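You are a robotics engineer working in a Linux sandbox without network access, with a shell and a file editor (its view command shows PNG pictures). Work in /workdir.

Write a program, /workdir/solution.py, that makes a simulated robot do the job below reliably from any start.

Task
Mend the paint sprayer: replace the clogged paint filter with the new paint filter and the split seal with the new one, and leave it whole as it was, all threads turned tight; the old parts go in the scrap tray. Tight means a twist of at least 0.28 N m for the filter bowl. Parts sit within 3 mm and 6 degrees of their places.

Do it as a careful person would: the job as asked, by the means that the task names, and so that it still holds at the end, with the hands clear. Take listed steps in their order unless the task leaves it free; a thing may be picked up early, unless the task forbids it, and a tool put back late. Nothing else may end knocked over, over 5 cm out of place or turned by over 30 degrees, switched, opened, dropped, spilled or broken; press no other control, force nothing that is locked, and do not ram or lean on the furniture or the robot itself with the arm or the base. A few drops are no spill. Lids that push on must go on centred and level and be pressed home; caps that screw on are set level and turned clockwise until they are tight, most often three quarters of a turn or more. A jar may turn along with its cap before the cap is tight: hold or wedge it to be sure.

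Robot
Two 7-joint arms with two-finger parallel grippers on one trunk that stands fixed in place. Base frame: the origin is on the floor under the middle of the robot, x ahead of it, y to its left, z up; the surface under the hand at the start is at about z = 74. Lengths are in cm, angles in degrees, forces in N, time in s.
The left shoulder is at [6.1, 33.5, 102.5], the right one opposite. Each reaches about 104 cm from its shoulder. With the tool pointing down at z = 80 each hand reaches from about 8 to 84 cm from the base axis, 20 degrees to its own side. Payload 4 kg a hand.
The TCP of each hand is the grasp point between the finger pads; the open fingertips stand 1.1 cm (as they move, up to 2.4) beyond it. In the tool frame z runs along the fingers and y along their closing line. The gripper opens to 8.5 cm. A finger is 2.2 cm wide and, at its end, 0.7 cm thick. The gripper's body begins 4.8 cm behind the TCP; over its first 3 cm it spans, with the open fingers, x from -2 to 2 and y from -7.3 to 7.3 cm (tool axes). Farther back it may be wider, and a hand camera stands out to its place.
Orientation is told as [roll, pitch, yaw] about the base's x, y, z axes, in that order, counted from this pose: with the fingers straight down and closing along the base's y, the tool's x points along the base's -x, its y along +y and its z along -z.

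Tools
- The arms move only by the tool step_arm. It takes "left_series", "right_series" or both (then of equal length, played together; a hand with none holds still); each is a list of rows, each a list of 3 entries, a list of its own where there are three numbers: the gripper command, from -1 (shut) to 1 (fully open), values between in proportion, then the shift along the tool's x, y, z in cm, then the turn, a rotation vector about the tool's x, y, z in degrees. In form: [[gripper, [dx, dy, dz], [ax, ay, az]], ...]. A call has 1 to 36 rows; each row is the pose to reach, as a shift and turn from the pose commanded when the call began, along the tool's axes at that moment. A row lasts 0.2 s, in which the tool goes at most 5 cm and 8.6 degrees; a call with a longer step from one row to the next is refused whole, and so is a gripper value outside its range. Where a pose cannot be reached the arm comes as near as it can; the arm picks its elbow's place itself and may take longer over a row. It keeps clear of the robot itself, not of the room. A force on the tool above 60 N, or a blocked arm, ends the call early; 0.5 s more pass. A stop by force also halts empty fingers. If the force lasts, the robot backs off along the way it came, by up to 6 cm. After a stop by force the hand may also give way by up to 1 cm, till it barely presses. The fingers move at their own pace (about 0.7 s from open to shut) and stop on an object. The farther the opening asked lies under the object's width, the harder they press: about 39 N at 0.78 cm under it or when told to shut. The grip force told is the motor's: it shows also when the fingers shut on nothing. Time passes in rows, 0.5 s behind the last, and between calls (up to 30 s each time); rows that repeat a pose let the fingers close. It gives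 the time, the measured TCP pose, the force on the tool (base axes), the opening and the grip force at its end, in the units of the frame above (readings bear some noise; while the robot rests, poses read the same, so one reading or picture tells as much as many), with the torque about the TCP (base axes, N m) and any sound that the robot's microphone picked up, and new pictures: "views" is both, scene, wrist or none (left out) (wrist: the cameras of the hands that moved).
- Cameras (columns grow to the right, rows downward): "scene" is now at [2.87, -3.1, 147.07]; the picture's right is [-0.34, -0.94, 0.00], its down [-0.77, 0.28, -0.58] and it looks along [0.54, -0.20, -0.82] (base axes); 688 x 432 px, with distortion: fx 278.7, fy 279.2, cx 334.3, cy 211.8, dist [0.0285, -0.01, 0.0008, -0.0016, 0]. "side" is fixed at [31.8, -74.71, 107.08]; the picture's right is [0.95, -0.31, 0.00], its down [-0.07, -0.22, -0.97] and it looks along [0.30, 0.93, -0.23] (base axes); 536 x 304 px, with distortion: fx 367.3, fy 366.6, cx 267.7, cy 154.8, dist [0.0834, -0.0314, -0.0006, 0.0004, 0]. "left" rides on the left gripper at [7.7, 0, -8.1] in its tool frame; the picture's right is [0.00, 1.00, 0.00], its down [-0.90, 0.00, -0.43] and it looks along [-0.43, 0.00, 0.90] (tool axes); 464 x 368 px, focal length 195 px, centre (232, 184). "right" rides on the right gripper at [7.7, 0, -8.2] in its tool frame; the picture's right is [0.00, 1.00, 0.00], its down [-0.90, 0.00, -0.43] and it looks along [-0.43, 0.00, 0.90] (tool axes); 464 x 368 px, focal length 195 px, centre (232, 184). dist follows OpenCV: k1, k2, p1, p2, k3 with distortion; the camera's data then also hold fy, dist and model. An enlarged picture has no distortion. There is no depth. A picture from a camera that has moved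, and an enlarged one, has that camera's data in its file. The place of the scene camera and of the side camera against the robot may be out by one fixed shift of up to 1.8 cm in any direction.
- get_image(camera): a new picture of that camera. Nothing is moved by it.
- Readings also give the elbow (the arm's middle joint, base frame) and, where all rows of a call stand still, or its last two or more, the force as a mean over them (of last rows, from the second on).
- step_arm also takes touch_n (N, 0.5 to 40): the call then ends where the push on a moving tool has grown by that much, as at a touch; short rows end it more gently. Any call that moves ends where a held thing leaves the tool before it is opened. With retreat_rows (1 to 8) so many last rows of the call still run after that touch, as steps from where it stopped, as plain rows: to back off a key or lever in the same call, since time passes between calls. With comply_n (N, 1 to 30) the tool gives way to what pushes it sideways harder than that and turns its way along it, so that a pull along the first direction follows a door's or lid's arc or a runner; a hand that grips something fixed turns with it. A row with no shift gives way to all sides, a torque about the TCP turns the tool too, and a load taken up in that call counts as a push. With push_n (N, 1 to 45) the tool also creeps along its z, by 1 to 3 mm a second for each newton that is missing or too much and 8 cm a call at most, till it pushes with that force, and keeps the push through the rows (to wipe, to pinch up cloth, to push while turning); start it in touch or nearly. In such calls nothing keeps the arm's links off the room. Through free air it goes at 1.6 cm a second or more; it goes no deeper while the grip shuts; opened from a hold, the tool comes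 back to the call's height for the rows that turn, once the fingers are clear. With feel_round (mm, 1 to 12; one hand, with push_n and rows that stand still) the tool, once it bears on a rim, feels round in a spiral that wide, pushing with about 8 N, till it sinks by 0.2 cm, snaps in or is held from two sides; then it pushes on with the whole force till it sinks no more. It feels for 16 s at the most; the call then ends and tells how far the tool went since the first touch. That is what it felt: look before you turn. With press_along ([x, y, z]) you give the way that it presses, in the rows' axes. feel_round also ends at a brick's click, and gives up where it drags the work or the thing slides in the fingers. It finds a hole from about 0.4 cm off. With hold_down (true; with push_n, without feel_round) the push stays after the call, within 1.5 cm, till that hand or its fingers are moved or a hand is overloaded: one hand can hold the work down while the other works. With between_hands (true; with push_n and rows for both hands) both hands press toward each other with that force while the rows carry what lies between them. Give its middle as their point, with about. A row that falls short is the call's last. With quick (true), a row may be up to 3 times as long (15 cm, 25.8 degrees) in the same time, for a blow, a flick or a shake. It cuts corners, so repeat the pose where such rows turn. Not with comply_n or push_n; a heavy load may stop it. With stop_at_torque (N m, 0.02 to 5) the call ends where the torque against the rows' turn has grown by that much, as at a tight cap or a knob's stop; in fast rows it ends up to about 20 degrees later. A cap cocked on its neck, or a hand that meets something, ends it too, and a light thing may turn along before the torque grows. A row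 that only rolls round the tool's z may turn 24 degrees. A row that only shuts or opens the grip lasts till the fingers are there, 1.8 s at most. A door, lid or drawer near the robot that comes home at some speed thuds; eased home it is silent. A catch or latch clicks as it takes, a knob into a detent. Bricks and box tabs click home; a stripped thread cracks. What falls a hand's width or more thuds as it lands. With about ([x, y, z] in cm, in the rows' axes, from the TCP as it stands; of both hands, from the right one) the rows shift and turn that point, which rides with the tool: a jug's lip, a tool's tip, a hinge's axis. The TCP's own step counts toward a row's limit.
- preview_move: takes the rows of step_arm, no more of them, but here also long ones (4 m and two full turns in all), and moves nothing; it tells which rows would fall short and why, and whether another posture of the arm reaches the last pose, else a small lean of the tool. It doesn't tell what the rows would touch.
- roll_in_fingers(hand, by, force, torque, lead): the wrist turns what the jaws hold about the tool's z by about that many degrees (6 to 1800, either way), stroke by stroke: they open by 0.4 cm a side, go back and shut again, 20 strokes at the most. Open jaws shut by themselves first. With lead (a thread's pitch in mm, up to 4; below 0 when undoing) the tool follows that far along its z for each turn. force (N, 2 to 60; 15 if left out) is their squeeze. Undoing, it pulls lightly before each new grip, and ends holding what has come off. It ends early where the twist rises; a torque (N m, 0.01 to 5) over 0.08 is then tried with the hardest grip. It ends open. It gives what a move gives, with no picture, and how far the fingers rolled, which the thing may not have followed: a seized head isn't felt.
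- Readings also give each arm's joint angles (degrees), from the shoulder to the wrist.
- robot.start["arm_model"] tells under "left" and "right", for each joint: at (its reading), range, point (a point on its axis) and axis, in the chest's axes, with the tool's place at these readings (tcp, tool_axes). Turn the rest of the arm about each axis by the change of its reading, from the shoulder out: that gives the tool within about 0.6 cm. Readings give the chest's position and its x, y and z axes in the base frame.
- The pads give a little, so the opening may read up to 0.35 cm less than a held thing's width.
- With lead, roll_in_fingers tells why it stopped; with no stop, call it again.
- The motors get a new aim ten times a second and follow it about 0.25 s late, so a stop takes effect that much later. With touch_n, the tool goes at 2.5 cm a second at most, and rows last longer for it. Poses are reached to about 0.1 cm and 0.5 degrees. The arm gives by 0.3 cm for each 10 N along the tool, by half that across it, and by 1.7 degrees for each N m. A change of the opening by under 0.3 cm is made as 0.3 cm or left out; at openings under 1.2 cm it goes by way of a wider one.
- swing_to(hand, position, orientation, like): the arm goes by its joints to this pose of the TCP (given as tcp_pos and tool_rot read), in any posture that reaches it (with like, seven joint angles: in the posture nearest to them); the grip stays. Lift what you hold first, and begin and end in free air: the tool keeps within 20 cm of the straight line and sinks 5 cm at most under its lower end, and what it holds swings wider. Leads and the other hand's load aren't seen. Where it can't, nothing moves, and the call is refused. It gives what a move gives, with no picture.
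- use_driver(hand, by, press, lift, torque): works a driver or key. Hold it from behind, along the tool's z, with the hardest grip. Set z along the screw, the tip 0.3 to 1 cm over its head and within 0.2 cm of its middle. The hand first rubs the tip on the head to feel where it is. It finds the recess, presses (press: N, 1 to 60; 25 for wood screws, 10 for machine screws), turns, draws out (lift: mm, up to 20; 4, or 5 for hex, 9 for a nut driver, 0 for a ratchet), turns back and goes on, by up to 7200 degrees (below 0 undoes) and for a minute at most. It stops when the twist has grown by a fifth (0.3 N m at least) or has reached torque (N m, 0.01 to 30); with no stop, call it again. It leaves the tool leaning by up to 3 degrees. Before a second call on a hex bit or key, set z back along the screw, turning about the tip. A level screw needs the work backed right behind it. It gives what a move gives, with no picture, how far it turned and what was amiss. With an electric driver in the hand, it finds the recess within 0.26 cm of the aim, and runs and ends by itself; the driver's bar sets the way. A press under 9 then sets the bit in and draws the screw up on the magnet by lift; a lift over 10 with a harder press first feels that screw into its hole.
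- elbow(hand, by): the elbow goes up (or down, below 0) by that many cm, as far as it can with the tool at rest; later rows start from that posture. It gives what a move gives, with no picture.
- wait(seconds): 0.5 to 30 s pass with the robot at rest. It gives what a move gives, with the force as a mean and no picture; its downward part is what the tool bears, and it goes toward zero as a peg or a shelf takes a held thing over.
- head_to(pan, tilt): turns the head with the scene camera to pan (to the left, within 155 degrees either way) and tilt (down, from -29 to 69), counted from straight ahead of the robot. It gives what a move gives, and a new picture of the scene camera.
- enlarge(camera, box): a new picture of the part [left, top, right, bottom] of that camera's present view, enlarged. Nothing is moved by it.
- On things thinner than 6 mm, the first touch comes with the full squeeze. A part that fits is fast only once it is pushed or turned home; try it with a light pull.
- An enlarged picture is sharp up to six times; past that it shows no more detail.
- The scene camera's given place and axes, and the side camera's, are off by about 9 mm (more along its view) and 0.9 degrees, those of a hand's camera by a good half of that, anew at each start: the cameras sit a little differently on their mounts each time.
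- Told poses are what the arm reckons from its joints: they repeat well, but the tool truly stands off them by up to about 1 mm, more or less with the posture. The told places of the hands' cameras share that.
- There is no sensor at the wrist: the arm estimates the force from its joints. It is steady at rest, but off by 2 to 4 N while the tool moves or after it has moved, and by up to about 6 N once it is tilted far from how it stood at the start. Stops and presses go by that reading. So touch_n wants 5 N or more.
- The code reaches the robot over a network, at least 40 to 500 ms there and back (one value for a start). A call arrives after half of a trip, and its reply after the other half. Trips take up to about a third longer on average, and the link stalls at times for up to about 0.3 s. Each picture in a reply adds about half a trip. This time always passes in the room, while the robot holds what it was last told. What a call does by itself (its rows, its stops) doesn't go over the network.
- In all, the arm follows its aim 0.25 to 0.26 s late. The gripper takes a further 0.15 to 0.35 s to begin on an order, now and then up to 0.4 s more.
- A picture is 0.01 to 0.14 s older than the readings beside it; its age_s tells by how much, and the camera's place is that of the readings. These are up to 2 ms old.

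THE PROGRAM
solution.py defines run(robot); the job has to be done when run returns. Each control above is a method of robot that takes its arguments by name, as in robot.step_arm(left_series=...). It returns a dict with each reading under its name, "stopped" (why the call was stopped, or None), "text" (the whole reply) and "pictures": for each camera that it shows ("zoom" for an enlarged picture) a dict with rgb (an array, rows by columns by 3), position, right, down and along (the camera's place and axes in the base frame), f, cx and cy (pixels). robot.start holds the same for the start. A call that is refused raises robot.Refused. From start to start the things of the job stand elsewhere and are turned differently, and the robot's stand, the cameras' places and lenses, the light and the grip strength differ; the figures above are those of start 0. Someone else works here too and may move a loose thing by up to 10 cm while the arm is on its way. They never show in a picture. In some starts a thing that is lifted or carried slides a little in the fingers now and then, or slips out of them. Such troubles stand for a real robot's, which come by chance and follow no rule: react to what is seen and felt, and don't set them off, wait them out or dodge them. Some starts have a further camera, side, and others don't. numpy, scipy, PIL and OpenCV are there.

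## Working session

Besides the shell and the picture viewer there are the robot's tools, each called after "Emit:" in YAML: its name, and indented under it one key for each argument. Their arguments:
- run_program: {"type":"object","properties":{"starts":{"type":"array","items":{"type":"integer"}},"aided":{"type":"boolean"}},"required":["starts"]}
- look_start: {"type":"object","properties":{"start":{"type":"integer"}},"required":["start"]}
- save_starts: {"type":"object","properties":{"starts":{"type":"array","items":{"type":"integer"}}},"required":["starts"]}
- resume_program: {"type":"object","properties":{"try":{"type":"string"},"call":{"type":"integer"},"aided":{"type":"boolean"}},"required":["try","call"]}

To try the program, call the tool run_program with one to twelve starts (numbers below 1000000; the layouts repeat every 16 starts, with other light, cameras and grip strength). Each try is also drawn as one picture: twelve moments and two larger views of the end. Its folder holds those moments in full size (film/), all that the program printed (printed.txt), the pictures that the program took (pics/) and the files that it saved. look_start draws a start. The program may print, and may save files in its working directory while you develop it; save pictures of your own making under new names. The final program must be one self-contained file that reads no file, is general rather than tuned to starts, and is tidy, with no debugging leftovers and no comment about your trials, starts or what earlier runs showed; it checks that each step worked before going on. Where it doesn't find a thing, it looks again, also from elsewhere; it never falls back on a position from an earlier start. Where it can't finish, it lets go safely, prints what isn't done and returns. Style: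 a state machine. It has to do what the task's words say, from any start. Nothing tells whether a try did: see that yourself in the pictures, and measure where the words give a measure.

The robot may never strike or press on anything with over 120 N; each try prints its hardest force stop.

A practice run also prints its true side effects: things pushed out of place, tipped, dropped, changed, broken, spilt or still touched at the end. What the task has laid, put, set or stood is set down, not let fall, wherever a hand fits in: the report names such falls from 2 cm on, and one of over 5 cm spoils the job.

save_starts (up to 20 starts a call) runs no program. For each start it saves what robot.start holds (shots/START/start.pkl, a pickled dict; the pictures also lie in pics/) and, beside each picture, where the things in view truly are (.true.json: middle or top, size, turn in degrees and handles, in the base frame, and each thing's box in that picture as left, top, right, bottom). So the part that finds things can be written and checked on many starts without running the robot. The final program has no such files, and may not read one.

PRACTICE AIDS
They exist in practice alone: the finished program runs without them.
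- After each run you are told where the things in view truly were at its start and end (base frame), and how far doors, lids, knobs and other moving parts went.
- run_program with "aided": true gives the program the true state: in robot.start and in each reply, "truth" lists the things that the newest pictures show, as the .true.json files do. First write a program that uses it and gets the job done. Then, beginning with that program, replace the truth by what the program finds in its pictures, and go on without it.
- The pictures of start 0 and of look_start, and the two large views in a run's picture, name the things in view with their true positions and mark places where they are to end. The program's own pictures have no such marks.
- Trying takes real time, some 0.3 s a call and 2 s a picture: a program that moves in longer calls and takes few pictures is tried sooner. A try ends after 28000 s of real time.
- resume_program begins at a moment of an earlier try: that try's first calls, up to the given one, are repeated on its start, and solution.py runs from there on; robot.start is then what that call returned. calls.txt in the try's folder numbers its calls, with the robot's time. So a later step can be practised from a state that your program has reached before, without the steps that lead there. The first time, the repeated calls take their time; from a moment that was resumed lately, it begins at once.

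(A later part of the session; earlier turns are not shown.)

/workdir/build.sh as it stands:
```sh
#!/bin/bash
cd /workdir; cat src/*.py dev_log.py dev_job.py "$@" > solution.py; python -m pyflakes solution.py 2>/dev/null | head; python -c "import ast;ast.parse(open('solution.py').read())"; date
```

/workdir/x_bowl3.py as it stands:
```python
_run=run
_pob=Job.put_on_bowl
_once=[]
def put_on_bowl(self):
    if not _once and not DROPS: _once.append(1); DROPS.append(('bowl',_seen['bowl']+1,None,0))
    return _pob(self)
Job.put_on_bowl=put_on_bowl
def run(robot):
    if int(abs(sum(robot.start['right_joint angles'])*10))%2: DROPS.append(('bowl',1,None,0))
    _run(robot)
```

Emit:
run_program:
  starts: [500,501,502,503,504,505,506,507,508,509,510,511]
  aided: true

```text
start 500: the program ran to its end; ended at 814 s after 249 calls; force stops 0; side effects: none; picture: runs/068_start500/film.png
truly, at the start (base frame, cm): new seal middle [66.5, -7.5, 76.6], turned 180.0 degrees; new paint filter middle [72.0, 1.2, 75.2], turned 1.0 degrees; filter bowl middle [59.0, 5.0, 84.6], turned -90.0 degrees; scrap tray top [52.1, -17.2, 74.4], turned -82.0 degrees; scrap tray middle [52.1, -17.2, 75.5], turned -82.0 degrees; countertop sample middle [55.0, 39.5, 74.9], turned 3.0 degrees; tub of joint compound middle [52.0, -57.0, 93.5], turned -76.0 degrees
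truly, at the end (base frame, cm): new seal middle [59.0, 4.9, 81.0], turned -148.0 degrees; new paint filter middle [59.0, 5.0, 84.4], turned 154.0 degrees; filter bowl middle [59.0, 5.0, 84.6], turned 89.0 degrees; clogged paint filter middle [53.3, -18.9, 75.6], turned -172.0 degrees; split seal middle [48.9, -17.6, 74.6], turned -120.0 degrees; scrap tray top [52.1, -17.2, 74.4], turned -82.0 degrees; tub of joint compound middle [52.0, -57.0, 93.5], turned -76.0 degrees; cup of water middle [51.0, -77.0, 93.5], turned -86.0 degrees; countertop sample middle [55.0, 39.5, 74.9], turned 3.0 degrees; brown mailer right front ear middle [49.8, 57.7, 74.1], turned to -0.0 degrees (shut 90.0, open 0.0); compound mixer paddle middle [75.7, -62.0, 126.9], turned to -0.0 degrees (shut 0.0, open 360.0); brown mailer right inner wall middle [59.0, 49.8, 74.1], turned to 0.0 degrees (shut 90.0, open 0.0); brown mailer right wall top middle [59.0, 53.3, 74.1], turned to 0.0 degrees (shut 90.0, open 0.0); brown mailer right outer wall middle [59.0, 56.9, 74.1], turned to 0.0 degrees (shut 90.0, open 0.0); brown mailer front wall middle [49.7, 70.0, 74.1], turned to 0.0 degrees (shut 90.0, open 0.0)
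truly, parts that move: compound mixer paddle turns from 0 (shut) to 360 (open) degrees: -0 at the start, -0 to -0 on the way, -0 at the end; brown mailer right front ear turns from 90 (shut) to 0 (open) degrees: -0 at the start, -0 to -0 on the way, -0 at the end; brown mailer right inner wall turns from 90 (shut) to 0 (open) degrees: 0 at the start, 0 to 0 on the way, 0 at the end; brown mailer right wall top turns from 90 (shut) to 0 (open) degrees: 0 at the start, 0 to 0 on the way, 0 at the end; brown mailer right outer wall turns from 90 (shut) to 0 (open) degrees: 0 at the start, 0 to 0 on the way, 0 at the end; brown mailer front wall turns from 90 (shut) to 0 (open) degrees: 0 at the start, 0 to 0 on the way, 0 at the end; brown mailer right back ear turns from 90 (shut) to 0 (open) degrees: 0 at the start, 0 to 0 on the way, 0 at the end
fit_filter: no hand fits round the new filter
The sprayer is mended.

start 501: the program ran to its end; ended at 696 s after 223 calls; force stops 0; side effects: none; picture: runs/068_start501/film.png
truly, at the start (base frame, cm): new seal middle [66.5, -12.5, 76.6], turned -180.0 degrees; new paint filter middle [51.5, 1.6, 77.6], turned -99.0 degrees; filter bowl middle [59.0, 0.0, 84.6], turned -90.0 degrees; scrap tray top [53.2, -11.6, 74.4], turned -98.0 degrees
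truly, at the end (base frame, cm): new seal middle [59.0, -0.1, 81.0], turned -165.0 degrees; new paint filter middle [59.0, 0.0, 84.4], turned -129.0 degrees; filter bowl middle [59.0, 0.0, 84.6], turned -90.0 degrees; clogged paint filter middle [54.4, -13.6, 75.6], turned 82.0 degrees; split seal middle [53.6, -8.8, 74.6], turned -105.0 degrees; scrap tray top [53.2, -11.7, 74.4], turned -98.0 degrees; tub of joint compound middle [52.0, -62.0, 93.5], turned -76.0 degrees; brown mailer right front ear middle [49.7, 52.8, 74.1], turned to -0.0 degrees (shut 90.0, open 0.0); countertop sample middle [55.0, 34.5, 74.9], turned 3.0 degrees; brown mailer right inner wall middle [59.0, 44.8, 74.1], turned to 0.0 degrees (shut 90.0, open 0.0); brown mailer right wall top middle [59.0, 48.3, 74.1], turned to 0.0 degrees (shut 90.0, open 0.0); brown mailer right outer wall middle [59.0, 51.9, 74.1], turned to 0.0 degrees (shut 90.0, open 0.0); cup of water middle [51.0, -82.0, 93.5], turned -86.0 degrees; compound mixer paddle middle [75.8, -67.0, 126.9], turned to -0.0 degrees (shut 0.0, open 360.0); brown mailer front wall middle [49.6, 65.0, 74.1], turned to 0.0 degrees (shut 90.0, open 0.0); brown mailer middle [59.0, 65.0, 74.1], turned -90.0 degrees
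truly, parts that move: compound mixer paddle turns from 0 (shut) to 360 (open) degrees: -0 at the start, -0 to -0 on the way, -0 at the end; brown mailer right front ear turns from 90 (shut) to 0 (open) degrees: -0 at the start, -0 to -0 on the way, -0 at the end; brown mailer right inner wall turns from 90 (shut) to 0 (open) degrees: 0 at the start, 0 to 0 on the way, 0 at the end; brown mailer right wall top turns from 90 (shut) to 0 (open) degrees: 0 at the start, 0 to 0 on the way, 0 at the end; brown mailer right outer wall turns from 90 (shut) to 0 (open) degrees: 0 at the start, 0 to 0 on the way, 0 at the end; brown mailer front wall turns from 90 (shut) to 0 (open) degrees: 0 at the start, 0 to 0 on the way, 0 at the end; brown mailer right back ear turns from 90 (shut) to 0 (open) degrees: 0 at the start, 0 to 0 on the way, 0 at the end; brown mailer right lid wing turns from 90 (shut) to 0 (open) degrees: 0 at the start, 0 to 0 on the way, 0 at the end
The sprayer is mended.

start 502: the program ran to its end; ended at 648 s after 214 calls; force stops 0; side effects: none; picture: runs/068_start502/film.png
truly, at the start (base frame, cm): new seal middle [66.5, -7.5, 76.6], turned 180.0 degrees; new paint filter middle [80.3, -13.0, 77.6], turned -85.0 degrees; filter bowl middle [59.0, 5.0, 84.6], turned -90.0 degrees; scrap tray top [52.3, -10.0, 74.4], turned -84.0 degrees; scrap tray middle [52.3, -10.0, 75.5], turned -84.0 degrees; countertop sample middle [55.0, 39.5, 74.9], turned 3.0 degrees
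truly, at the end (base frame, cm): new seal middle [59.0, 5.0, 81.0], turned -136.0 degrees; new paint filter middle [59.0, 5.0, 84.4], turned -70.0 degrees; filter bowl middle [59.0, 5.0, 84.6], turned -68.0 degrees; clogged paint filter middle [51.0, -11.7, 75.6], turned -174.0 degrees; split seal middle [55.2, -9.5, 74.6], turned 135.0 degrees; scrap tray top [52.3, -10.0, 74.4], turned -84.0 degrees; tub of joint compound middle [52.0, -57.0, 93.5], turned -76.0 degrees; cup of water middle [51.0, -77.0, 93.5], turned -86.0 degrees; countertop sample middle [55.0, 39.5, 74.9], turned 3.0 degrees; brown mailer right front ear middle [49.8, 57.7, 74.1], turned to -0.0 degrees (shut 90.0, open 0.0); compound mixer paddle middle [75.7, -62.0, 126.9], turned to -0.0 degrees (shut 0.0, open 360.0); brown mailer right inner wall middle [59.0, 49.8, 74.1], turned to 0.0 degrees (shut 90.0, open 0.0); brown mailer right wall top middle [59.0, 53.3, 74.1], turned to 0.0 degrees (shut 90.0, open 0.0); brown mailer right outer wall middle [59.0, 56.9, 74.1], turned to 0.0 degrees (shut 90.0, open 0.0); brown mailer front wall middle [49.7, 70.0, 74.1], turned to 0.0 degrees (shut 90.0, open 0.0)
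truly, parts that move: compound mixer paddle turns from 0 (shut) to 360 (open) degrees: -0 at the start, -0 to -0 on the way, -0 at the end; brown mailer right front ear turns from 90 (shut) to 0 (open) degrees: -0 at the start, -0 to -0 on the way, -0 at the end; brown mailer right inner wall turns from 90 (shut) to 0 (open) degrees: 0 at the start, 0 to 0 on the way, 0 at the end; brown mailer right wall top turns from 90 (shut) to 0 (open) degrees: 0 at the start, 0 to 0 on the way, 0 at the end; brown mailer right outer wall turns from 90 (shut) to 0 (open) degrees: 0 at the start, 0 to 0 on the way, 0 at the end; brown mailer front wall turns from 90 (shut) to 0 (open) degrees: 0 at the start, 0 to 0 on the way, 0 at the end; brown mailer right back ear turns from 90 (shut) to 0 (open) degrees: 0 at the start, 0 to 0 on the way, 0 at the end
The sprayer is mended.

start 503: the program ran to its end; ended at 639 s after 210 calls; force stops 0; side effects: none; picture: runs/068_start503/film.png
truly, at the start (base frame, cm): new seal middle [66.5, 12.5, 76.6], turned 180.0 degrees; new paint filter middle [56.6, 32.3, 78.4], turned -32.0 degrees; filter bowl middle [59.0, 25.0, 84.6], turned -90.0 degrees; scrap tray top [53.7, 9.0, 74.4], turned -122.0 degrees; tub of joint compound middle [52.0, -37.0, 93.5], turned -76.0 degrees; scrap tray middle [53.7, 9.0, 75.5], turned -122.0 degrees; countertop sample middle [55.0, 59.5, 74.9], turned 3.0 degrees
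truly, at the end (base frame, cm): new seal middle [59.0, 25.0, 81.0], turned -178.0 degrees; new paint filter middle [59.0, 25.0, 84.4], turned -61.0 degrees; filter bowl middle [59.0, 25.0, 84.6], turned -144.0 degrees; clogged paint filter middle [53.9, 6.7, 75.6], turned -32.0 degrees; split seal middle [51.3, 10.4, 74.6], turned 0.0 degrees; scrap tray top [53.7, 9.0, 74.4], turned -122.0 degrees; tub of joint compound middle [52.0, -37.0, 93.5], turned -76.0 degrees; cup of water middle [51.0, -57.0, 93.5], turned -86.0 degrees; countertop sample middle [55.0, 59.5, 74.9], turned 3.0 degrees
truly, parts that move: brown mailer right inner wall turns from 90 (shut) to 0 (open) degrees: 0 at the start, 0 to 0 on the way, 0 at the end; brown mailer right wall top turns from 90 (shut) to 0 (open) degrees: 0 at the start, 0 to 0 on the way, 0 at the end
The sprayer is mended.

start 504: the program ran to its end; ended at 812 s after 240 calls; force stops 0; side effects: none; picture: runs/068_start504/film.png
truly, at the start (base frame, cm): new seal middle [66.5, -7.5, 76.6], turned 180.0 degrees; new paint filter middle [75.9, -10.2, 78.8], turned -151.0 degrees; filter bowl middle [59.0, 5.0, 84.6], turned -90.0 degrees; scrap tray top [53.9, -11.3, 74.4], turned -109.0 degrees; scrap tray middle [53.9, -11.3, 75.5], turned -109.0 degrees; tub of joint compound middle [52.0, -57.0, 93.5], turned -76.0 degrees
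truly, at the end (base frame, cm): new seal middle [59.0, 4.9, 81.0], turned -146.0 degrees; new paint filter middle [59.0, 5.0, 84.4], turned -121.0 degrees; filter bowl middle [59.0, 5.0, 84.6], turned -99.0 degrees; clogged paint filter middle [55.7, -10.8, 75.6], turned -109.0 degrees; split seal middle [52.9, -14.1, 74.6], turned -135.0 degrees; scrap tray top [53.9, -11.3, 74.4], turned -109.0 degrees; tub of joint compound middle [52.0, -57.0, 93.5], turned -76.0 degrees; cup of water middle [51.0, -77.0, 93.5], turned -86.0 degrees; countertop sample middle [55.0, 39.5, 74.9], turned 3.0 degrees; brown mailer right front ear middle [49.8, 57.7, 74.1], turned to -0.0 degrees (shut 90.0, open 0.0); compound mixer paddle middle [75.7, -62.0, 126.9], turned to -0.0 degrees (shut 0.0, open 360.0); brown mailer right inner wall middle [59.0, 49.8, 74.1], turned to 0.0 degrees (shut 90.0, open 0.0); brown mailer right wall top middle [59.0, 53.3, 74.1], turned to 0.0 degrees (shut 90.0, open 0.0); brown mailer right outer wall middle [59.0, 56.9, 74.1], turned to 0.0 degrees (shut 90.0, open 0.0); brown mailer front wall middle [49.7, 70.0, 74.1], turned to 0.0 degrees (shut 90.0, open 0.0)
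truly, parts that move: compound mixer paddle turns from 0 (shut) to 360 (open) degrees: -0 at the start, -0 to -0 on the way, -0 at the end; brown mailer right front ear turns from 90 (shut) to 0 (open) degrees: -0 at the start, -0 to -0 on the way, -0 at the end; brown mailer right inner wall turns from 90 (shut) to 0 (open) degrees: 0 at the start, 0 to 0 on the way, 0 at the end; brown mailer right wall top turns from 90 (shut) to 0 (open) degrees: 0 at the start, 0 to 0 on the way, 0 at the end; brown mailer right outer wall turns from 90 (shut) to 0 (open) degrees: 0 at the start, 0 to 0 on the way, 0 at the end; brown mailer front wall turns from 90 (shut) to 0 (open) degrees: 0 at the start, 0 to 0 on the way, 0 at the end; brown mailer right back ear turns from 90 (shut) to 0 (open) degrees: 0 at the start, 0 to 0 on the way, 0 at the end; brown mailer right lid wing turns from 90 (shut) to 0 (open) degrees: 0 at the start, 0 to 0 on the way, 0 at the end
The sprayer is mended.

start 505: the program ran to its end; ended at 638 s after 210 calls; force stops 0; side effects: none; picture: runs/068_start505/film.png
truly, at the start (base frame, cm): new seal middle [66.5, -7.5, 76.6], turned 180.0 degrees; new paint filter middle [77.9, -10.7, 77.6], turned 134.0 degrees; filter bowl middle [59.0, 5.0, 84.6], turned -90.0 degrees; scrap tray top [50.5, -16.2, 74.4], turned -90.0 degrees; scrap tray middle [50.5, -16.2, 75.5], turned -90.0 degrees
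truly, at the end (base frame, cm): new seal middle [59.1, 5.0, 81.0], turned -180.0 degrees; new paint filter middle [59.0, 5.0, 84.4], turned 149.0 degrees; filter bowl middle [59.0, 5.0, 84.6], turned -101.0 degrees; clogged paint filter middle [51.8, -17.9, 75.6], turned -1.0 degrees; split seal middle [47.3, -16.3, 74.6], turned -90.0 degrees; scrap tray top [50.5, -16.2, 74.4], turned -90.0 degrees; tub of joint compound middle [52.0, -57.0, 93.5], turned -76.0 degrees; cup of water middle [51.0, -77.0, 93.5], turned -86.0 degrees; countertop sample middle [55.0, 39.5, 74.9], turned 3.0 degrees; brown mailer right front ear middle [49.8, 57.7, 74.1], turned to -0.0 degrees (shut 90.0, open 0.0); compound mixer paddle middle [75.7, -62.0, 126.9], turned to -0.0 degrees (shut 0.0, open 360.0); brown mailer right inner wall middle [59.0, 49.8, 74.1], turned to 0.0 degrees (shut 90.0, open 0.0); brown mailer right wall top middle [59.0, 53.3, 74.1], turned to 0.0 degrees (shut 90.0, open 0.0); brown mailer right outer wall middle [59.0, 56.9, 74.1], turned to 0.0 degrees (shut 90.0, open 0.0); brown mailer front wall middle [49.7, 70.0, 74.1], turned to 0.0 degrees (shut 90.0, open 0.0)
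truly, parts that move: compound mixer paddle turns from 0 (shut) to 360 (open) degrees: -0 at the start, -0 to -0 on the way, -0 at the end; brown mailer right front ear turns from 90 (shut) to 0 (open) degrees: -0 at the start, -0 to -0 on the way, -0 at the end; brown mailer right inner wall turns from 90 (shut) to 0 (open) degrees: 0 at the start, 0 to 0 on the way, 0 at the end; brown mailer right wall top turns from 90 (shut) to 0 (open) degrees: 0 at the start, 0 to 0 on the way, 0 at the end; brown mailer right outer wall turns from 90 (shut) to 0 (open) degrees: 0 at the start, 0 to 0 on the way, 0 at the end; brown mailer front wall turns from 90 (shut) to 0 (open) degrees: 0 at the start, 0 to 0 on the way, 0 at the end
The sprayer is mended.

start 506: the program ran to its end; ended at 684 s after 214 calls; force stops 0; side effects: none; picture: runs/068_start506/film.png
truly, at the start (base frame, cm): new seal middle [66.5, -7.5, 76.6], turned -180.0 degrees; new paint filter middle [75.4, 2.0, 77.6], turned 89.0 degrees; filter bowl middle [59.0, 5.0, 84.6], turned -90.0 degrees; scrap tray top [51.6, -17.0, 74.4], turned -93.0 degrees; scrap tray middle [51.6, -17.0, 75.5], turned -93.0 degrees; tub of joint compound middle [52.0, -57.0, 93.5], turned -76.0 degrees; countertop sample middle [55.0, 39.5, 74.9], turned 3.0 degrees
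truly, at the end (base frame, cm): new seal middle [59.0, 5.0, 81.0], turned -164.0 degrees; new paint filter middle [59.0, 5.0, 84.4], turned 101.0 degrees; filter bowl middle [59.0, 5.0, 84.6], turned -54.0 degrees; clogged paint filter middle [52.7, -18.8, 75.6], turned -4.0 degrees; split seal middle [48.7, -17.0, 74.6], turned -90.0 degrees; scrap tray top [51.6, -17.0, 74.4], turned -93.0 degrees; tub of joint compound middle [52.0, -57.0, 93.5], turned -76.0 degrees; cup of water middle [51.0, -77.0, 93.5], turned -86.0 degrees; countertop sample middle [55.0, 39.5, 74.9], turned 3.0 degrees; brown mailer right front ear middle [49.7, 57.8, 74.1], turned to -0.0 degrees (shut 90.0, open 0.0); brown mailer right inner wall middle [59.0, 49.8, 74.1], turned to 0.0 degrees (shut 90.0, open 0.0); brown mailer right wall top middle [59.0, 53.3, 74.1], turned to 0.0 degrees (shut 90.0, open 0.0); brown mailer right outer wall middle [59.0, 56.9, 74.1], turned to 0.0 degrees (shut 90.0, open 0.0); brown mailer front wall middle [49.6, 70.0, 74.1], turned to 0.0 degrees (shut 90.0, open 0.0)
truly, parts that move: brown mailer right front ear turns from 90 (shut) to 0 (open) degrees: -0 at the start, -0 to -0 on the way, -0 at the end; brown mailer right inner wall turns from 90 (shut) to 0 (open) degrees: 0 at the start, 0 to 0 on the way, 0 at the end; brown mailer right wall top turns from 90 (shut) to 0 (open) degrees: 0 at the start, 0 to 0 on the way, 0 at the end; brown mailer right outer wall turns from 90 (shut) to 0 (open) degrees: 0 at the start, 0 to 0 on the way, 0 at the end; brown mailer front wall turns from 90 (shut) to 0 (open) degrees: 0 at the start, 0 to 0 on the way, 0 at the end
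The sprayer is mended.

start 507: the program ran to its end; ended at 751 s after 209 calls; force stops 0; side effects: none; picture: runs/068_start507/film.png
truly, at the start (base frame, cm): new seal middle [66.5, -2.5, 76.6], turned 180.0 degrees; new paint filter middle [70.9, 2.5, 77.6], turned -135.0 degrees; filter bowl middle [59.0, 10.0, 84.6], turned -90.0 degrees; scrap tray top [54.3, -2.3, 74.4], turned -112.0 degrees; tub of joint compound middle [52.0, -52.0, 93.5], turned -76.0 degrees; scrap tray middle [54.3, -2.3, 75.5], turned -112.0 degrees; countertop sample middle [55.0, 44.5, 74.9], turned 3.0 degrees
truly, at the end (base frame, cm): new seal middle [59.0, 10.0, 81.0], turned -165.0 degrees; new paint filter middle [59.0, 10.0, 84.4], turned -135.0 degrees; filter bowl middle [59.0, 10.0, 84.6], turned -164.0 degrees; clogged paint filter middle [55.9, -1.9, 75.6], turned -111.0 degrees; split seal middle [52.9, -5.1, 74.6], turned -60.0 degrees; scrap tray top [54.3, -2.3, 74.4], turned -112.0 degrees; tub of joint compound middle [52.0, -52.0, 93.5], turned -76.0 degrees; cup of water middle [51.0, -72.0, 93.5], turned -86.0 degrees; countertop sample middle [55.0, 44.5, 74.9], turned 3.0 degrees; brown mailer right front ear middle [49.8, 62.7, 74.1], turned to -0.0 degrees (shut 90.0, open 0.0); brown mailer right inner wall middle [59.0, 54.8, 74.1], turned to 0.0 degrees (shut 90.0, open 0.0); brown mailer right wall top middle [59.0, 58.3, 74.1], turned to 0.0 degrees (shut 90.0, open 0.0); brown mailer right outer wall middle [59.0, 61.9, 74.1], turned to 0.0 degrees (shut 90.0, open 0.0); door sample middle [70.0, 44.5, 74.9], turned -4.0 degrees
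truly, parts that move: brown mailer right front ear turns from 90 (shut) to 0 (open) degrees: -0 at the start, -0 to -0 on the way, -0 at the end; brown mailer right inner wall turns from 90 (shut) to 0 (open) degrees: 0 at the start, 0 to 0 on the way, 0 at the end; brown mailer right wall top turns from 90 (shut) to 0 (open) degrees: 0 at the start, 0 to 0 on the way, 0 at the end; brown mailer right outer wall turns from 90 (shut) to 0 (open) degrees: 0 at the start, 0 to 0 on the way, 0 at the end
The sprayer is mended.

start 508: the program ran to its end; ended at 704 s after 229 calls; force stops 0; side effects: none; picture: runs/068_start508/film.png
truly, at the start (base frame, cm): new seal middle [66.5, -12.5, 76.6], turned 180.0 degrees; new paint filter middle [66.0, 4.1, 77.6], turned -125.0 degrees; filter bowl middle [59.0, 0.0, 84.6], turned -90.0 degrees; scrap tray top [52.1, -20.4, 74.4], turned -78.0 degrees; scrap tray middle [52.1, -20.4, 75.5], turned -78.0 degrees; countertop sample middle [55.0, 34.5, 74.9], turned 3.0 degrees
truly, at the end (base frame, cm): new seal middle [59.0, -0.1, 81.0], turned -138.0 degrees; new paint filter middle [59.0, 0.0, 84.4], turned -110.0 degrees; filter bowl middle [59.0, 0.0, 84.6], turned -98.0 degrees; clogged paint filter middle [53.5, -21.9, 75.6], turned -167.0 degrees; split seal middle [49.1, -20.8, 74.6], turned 150.0 degrees; scrap tray top [52.1, -20.4, 74.4], turned -78.0 degrees; tub of joint compound middle [52.0, -62.0, 93.5], turned -76.0 degrees; brown mailer right front ear middle [49.8, 52.7, 74.1], turned to -0.0 degrees (shut 90.0, open 0.0); countertop sample middle [55.0, 34.5, 74.9], turned 3.0 degrees; brown mailer right inner wall middle [59.0, 44.8, 74.1], turned to 0.0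 degrees (shut 90.0, open 0.0); brown mailer right wall top middle [59.0, 48.3, 74.1], turned to 0.0 degrees (shut 90.0, open 0.0); brown mailer right outer wall middle [59.0, 51.9, 74.1], turned to 0.0 degrees (shut 90.0, open 0.0); cup of water middle [51.0, -82.0, 93.5], turned -86.0 degrees; brown mailer front wall middle [49.7, 65.0, 74.1], turned to 0.0 degrees (shut 90.0, open 0.0); compound mixer paddle middle [75.7, -67.0, 126.9], turned to -0.0 degrees (shut 0.0, open 360.0); brown mailer middle [59.0, 65.0, 74.1], turned -90.0 degrees
truly, parts that move: compound mixer paddle turns from 0 (shut) to 360 (open) degrees: -0 at the start, -0 to -0 on the way, -0 at the end; brown mailer right front ear turns from 90 (shut) to 0 (open) degrees: -0 at the start, -0 to -0 on the way, -0 at the end; brown mailer right inner wall turns from 90 (shut) to 0 (open) degrees: 0 at the start, 0 to 0 on the way, 0 at the end; brown mailer right wall top turns from 90 (shut) to 0 (open) degrees: 0 at the start, 0 to 0 on the way, 0 at the end; brown mailer right outer wall turns from 90 (shut) to 0 (open) degrees: 0 at the start, 0 to 0 on the way, 0 at the end; brown mailer front wall turns from 90 (shut) to 0 (open) degrees: 0 at the start, 0 to 0 on the way, 0 at the end; brown mailer right back ear turns from 90 (shut) to 0 (open) degrees: 0 at the start, 0 to 0 on the way, 0 at the end; brown mailer right lid wing turns from 90 (shut) to 0 (open) degrees: 0 at the start, 0 to 0 on the way, 0 at the end
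The sprayer is mended.

start 509: the program ran to its end; ended at 670 s after 220 calls; force stops 0; side effects: none; picture: runs/068_start509/film.png
truly, at the start (base frame, cm): new seal middle [71.5, -2.5, 76.6], turned 180.0 degrees; new paint filter middle [71.7, -11.1, 77.6], turned 119.0 degrees; filter bowl middle [64.0, 10.0, 84.6], turned -90.0 degrees; scrap tray top [58.0, -11.3, 74.4], turned -110.0 degrees; scrap tray middle [58.0, -11.3, 75.5], turned -110.0 degrees; tub of joint compound middle [57.0, -52.0, 93.5], turned -76.0 degrees
truly, at the end (base frame, cm): new seal middle [64.0, 10.0, 81.0], turned -167.0 degrees; new paint filter middle [64.0, 9.9, 84.4], turned 148.0 degrees; filter bowl middle [64.0, 10.0, 84.6], turned -98.0 degrees; clogged paint filter middle [56.2, -12.4, 75.6], turned -20.0 degrees; split seal middle [61.3, -11.5, 74.6], turned -105.0 degrees; scrap tray top [58.0, -11.3, 74.4], turned -110.0 degrees; tub of joint compound middle [57.0, -52.0, 93.5], turned -76.0 degrees; cup of water middle [56.0, -72.0, 93.5], turned -86.0 degrees; countertop sample middle [60.0, 44.5, 74.9], turned 3.0 degrees; brown mailer right front ear middle [54.8, 62.7, 74.1], turned to -0.0 degrees (shut 90.0, open 0.0); brown mailer right inner wall middle [64.0, 54.8, 74.1], turned to 0.0 degrees (shut 90.0, open 0.0); brown mailer right wall top middle [64.0, 58.3, 74.1], turned to 0.0 degrees (shut 90.0, open 0.0)
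truly, parts that move: brown mailer right front ear turns from 90 (shut) to 0 (open) degrees: -0 at the start, -0 to -0 on the way, -0 at the end; brown mailer right inner wall turns from 90 (shut) to 0 (open) degrees: 0 at the start, 0 to 0 on the way, 0 at the end; brown mailer right wall top turns from 90 (shut) to 0 (open) degrees: 0 at the start, 0 to 0 on the way, 0 at the end; brown mailer right outer wall turns from 90 (shut) to 0 (open) degrees: 0 at the start, 0 to 0 on the way, 0 at the end; brown mailer right back ear turns from 90 (shut) to 0 (open) degrees: 0 at the start, 0 to 0 on the way, 0 at the end; brown mailer right lid wing turns from 90 (shut) to 0 (open) degrees: 0 at the start, 0 to 0 on the way, 0 at the end; brown mailer back wall turns from 90 (shut) to 0 (open) degrees: -0 at the start, -0 to -0 on the way, -0 at the end
The sprayer is mended.

start 510: the program ran to its end; ended at 667 s after 216 calls; force stops 0; side effects: none; picture: runs/068_start510/film.png
truly, at the start (base frame, cm): new seal middle [66.5, -7.5, 76.6], turned 180.0 degrees; new paint filter middle [67.7, -15.0, 77.6], turned -88.0 degrees; filter bowl middle [59.0, 5.0, 84.6], turned -90.0 degrees; scrap tray top [54.4, -8.5, 74.4], turned -105.0 degrees
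truly, at the end (base frame, cm): new seal middle [59.0, 5.0, 81.0], turned -135.0 degrees; new paint filter middle [59.0, 5.0, 84.4], turned -58.0 degrees; filter bowl middle [59.0, 5.0, 84.6], turned -100.0 degrees; clogged paint filter middle [56.2, -7.3, 75.6], turned -105.0 degrees; split seal middle [53.4, -11.4, 74.6], turned -150.0 degrees; scrap tray top [54.4, -8.5, 74.4], turned -105.0 degrees; tub of joint compound middle [52.0, -57.0, 93.5], turned -76.0 degrees; cup of water middle [51.0, -77.0, 93.5], turned -86.0 degrees; countertop sample middle [55.0, 39.5, 74.9], turned 3.0 degrees; brown mailer right front ear middle [49.8, 57.7, 74.1], turned to -0.0 degrees (shut 90.0, open 0.0); compound mixer paddle middle [75.7, -62.0, 126.9], turned to -0.0 degrees (shut 0.0, open 360.0); brown mailer right inner wall middle [59.0, 49.8, 74.1], turned to 0.0 degrees (shut 90.0, open 0.0); brown mailer right wall top middle [59.0, 53.3, 74.1], turned to 0.0 degrees (shut 90.0, open 0.0); brown mailer right outer wall middle [59.0, 56.9, 74.1], turned to 0.0 degrees (shut 90.0, open 0.0); brown mailer front wall middle [49.7, 70.0, 74.1], turned to 0.0 degrees (shut 90.0, open 0.0)
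truly, parts that move: compound mixer paddle turns from 0 (shut) to 360 (open) degrees: -0 at the start, -0 to -0 on the way, -0 at the end; brown mailer right front ear turns from 90 (shut) to 0 (open) degrees: -0 at the start, -0 to -0 on the way, -0 at the end; brown mailer right inner wall turns from 90 (shut) to 0 (open) degrees: 0 at the start, 0 to 0 on the way, 0 at the end; brown mailer right wall top turns from 90 (shut) to 0 (open) degrees: 0 at the start, 0 to 0 on the way, 0 at the end; brown mailer right outer wall turns from 90 (shut) to 0 (open) degrees: 0 at the start, 0 to 0 on the way, 0 at the end; brown mailer front wall turns from 90 (shut) to 0 (open) degrees: 0 at the start, 0 to 0 on the way, 0 at the end; brown mailer right back ear turns from 90 (shut) to 0 (open) degrees: 0 at the start, 0 to 0 on the way, 0 at the end; brown mailer right lid wing turns from 90 (shut) to 0 (open) degrees: 0 at the start, 0 to 0 on the way, 0 at the end
The sprayer is mended.

start 511: the program ran to its end; ended at 702 s after 217 calls; force stops 0; side effects: none; picture: runs/068_start511/film.png
truly, at the start (base frame, cm): new seal middle [66.5, -7.5, 76.6], turned 180.0 degrees; new paint filter middle [72.9, -15.9, 77.6], turned 67.0 degrees; filter bowl middle [59.0, 5.0, 84.6], turned -90.0 degrees; scrap tray top [54.8, -17.9, 74.4], turned -101.0 degrees
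truly, at the end (base frame, cm): new seal middle [59.0, 5.0, 81.0], turned 179.0 degrees; new paint filter middle [59.0, 5.0, 84.4], turned 85.0 degrees; filter bowl middle [59.0, 5.0, 84.6], turned -96.0 degrees; clogged paint filter middle [55.5, -19.8, 75.6], turned -10.0 degrees; split seal middle [51.8, -17.6, 74.6], turned -75.0 degrees; scrap tray top [54.8, -17.9, 74.4], turned -101.0 degrees; tub of joint compound middle [52.0, -57.0, 93.5], turned -76.0 degrees; cup of water middle [51.0, -77.0, 93.5], turned -86.0 degrees; countertop sample middle [55.0, 39.5, 74.9], turned 3.0 degrees; brown mailer right front ear middle [49.8, 57.7, 74.1], turned to -0.0 degrees (shut 90.0, open 0.0); compound mixer paddle middle [75.7, -62.0, 126.9], turned to -0.0 degrees (shut 0.0, open 360.0); brown mailer right inner wall middle [59.0, 49.8, 74.1], turned to 0.0 degrees (shut 90.0, open 0.0); brown mailer right wall top middle [59.0, 53.3, 74.1], turned to 0.0 degrees (shut 90.0, open 0.0); brown mailer right outer wall middle [59.0, 56.9, 74.1], turned to 0.0 degrees (shut 90.0, open 0.0); brown mailer front wall middle [49.7, 70.0, 74.1], turned to 0.0 degrees (shut 90.0, open 0.0)
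truly, parts that move: compound mixer paddle turns from 0 (shut) to 360 (open) degrees: -0 at the start, -0 to -0 on the way, -0 at the end; brown mailer right front ear turns from 90 (shut) to 0 (open) degrees: -0 at the start, -0 to -0 on the way, -0 at the end; brown mailer right inner wall turns from 90 (shut) to 0 (open) degrees: 0 at the start, 0 to 0 on the way, 0 at the end; brown mailer right wall top turns from 90 (shut) to 0 (open) degrees: 0 at the start, 0 to 0 on the way, 0 at the end; brown mailer right outer wall turns from 90 (shut) to 0 (open) degrees: 0 at the start, 0 to 0 on the way, 0 at the end; brown mailer front wall turns from 90 (shut) to 0 (open) degrees: 0 at the start, 0 to 0 on the way, 0 at the end; brown mailer right back ear turns from 90 (shut) to 0 (open) degrees: 0 at the start, 0 to 0 on the way, 0 at the end; brown mailer right lid wing turns from 90 (shut) to 0 (open) degrees: 0 at the start, 0 to 0 on the way, 0 at the end
The sprayer is mended.
```

```bash
cd /workdir; grep -c feeling runs/068_*/log.txt | tr '\n' ' '; grep -h -E "POSTURE|UNWIND|still fast|feel_round " runs/068_*/log.txt | cut -c1-140 | head; ./build.sh dev_drop.py x_bowl3.py
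```

```text
runs/068_start500/log.txt:0 runs/068_start501/log.txt:0 runs/068_start502/log.txt:0 runs/068_start503/log.txt:0 runs/068_start504/log.txt:0 runs/068_start505/log.txt:0 runs/068_start506/log.txt:0 runs/068_start507/log.txt:0 runs/068_start508/log.txt:0 runs/068_start509/log.txt:0 runs/068_start510/log.txt:0 runs/068_start511/log.txt:0 [179  532.5  53.7] POSTURE right [ 68.95 -16.91  83.21] [70.7, 79.7, 69.2, 82.8, -11.8, 35.1, -80.4] [ 17.  71. 137.  82.]
[119  346.3  20.4] POSTURE right [55.25 -9.61 81.2 ] [52.9, 54.7, 52.6, 84.6, -46.2, 63.9, 8.8] [18. 52. 36. 13.]
[157  404.0  23.7] after feel_round 0.03 [ 0.04 -0.19  0.03] [-1.4 -0.1  0.1]
[172  429.4  24.3] POSTURE right [58.44  5.11 92.17] [65.3, 41.6, 34.1, 83.5, -2.8, 37.2, 138.6] [  18.   47. -103.   46.]
[  4    9.3   0.7] UNWIND left [106.0, -22.0, 103.8, 84.5, 21.4, 89.9, 93.8]
[175  435.4  24.3] after feel_round 0.17 [-0.11 -0.18  0.17] [0.3 0.  0.8]
[ 13   29.7   1.5] POSTURE left [58.31 -7.77 95.71] [59.2, 37.0, 32.9, 82.8, -26.0, 38.8, 10.1] [ 17.  39. -28.  25.]
[ 97  356.9  16.7] POSTURE right [52.25 -9.42 81.55] [81.8, 52.8, 47.4, 117.2, 53.0, 8.6, 55.8] [ 33.  51. -30.  92.]
[158  475.1  23.6] after feel_round 0.3 [ 0.08 -0.07  0.3 ] [-0.1 -0.4  0. ]
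[185  526.5  24.7] after feel_round -0.0 [-0.18 -0.1  -0.  ] [ 0.7 -1.7  0.4]
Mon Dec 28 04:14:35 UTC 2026
```

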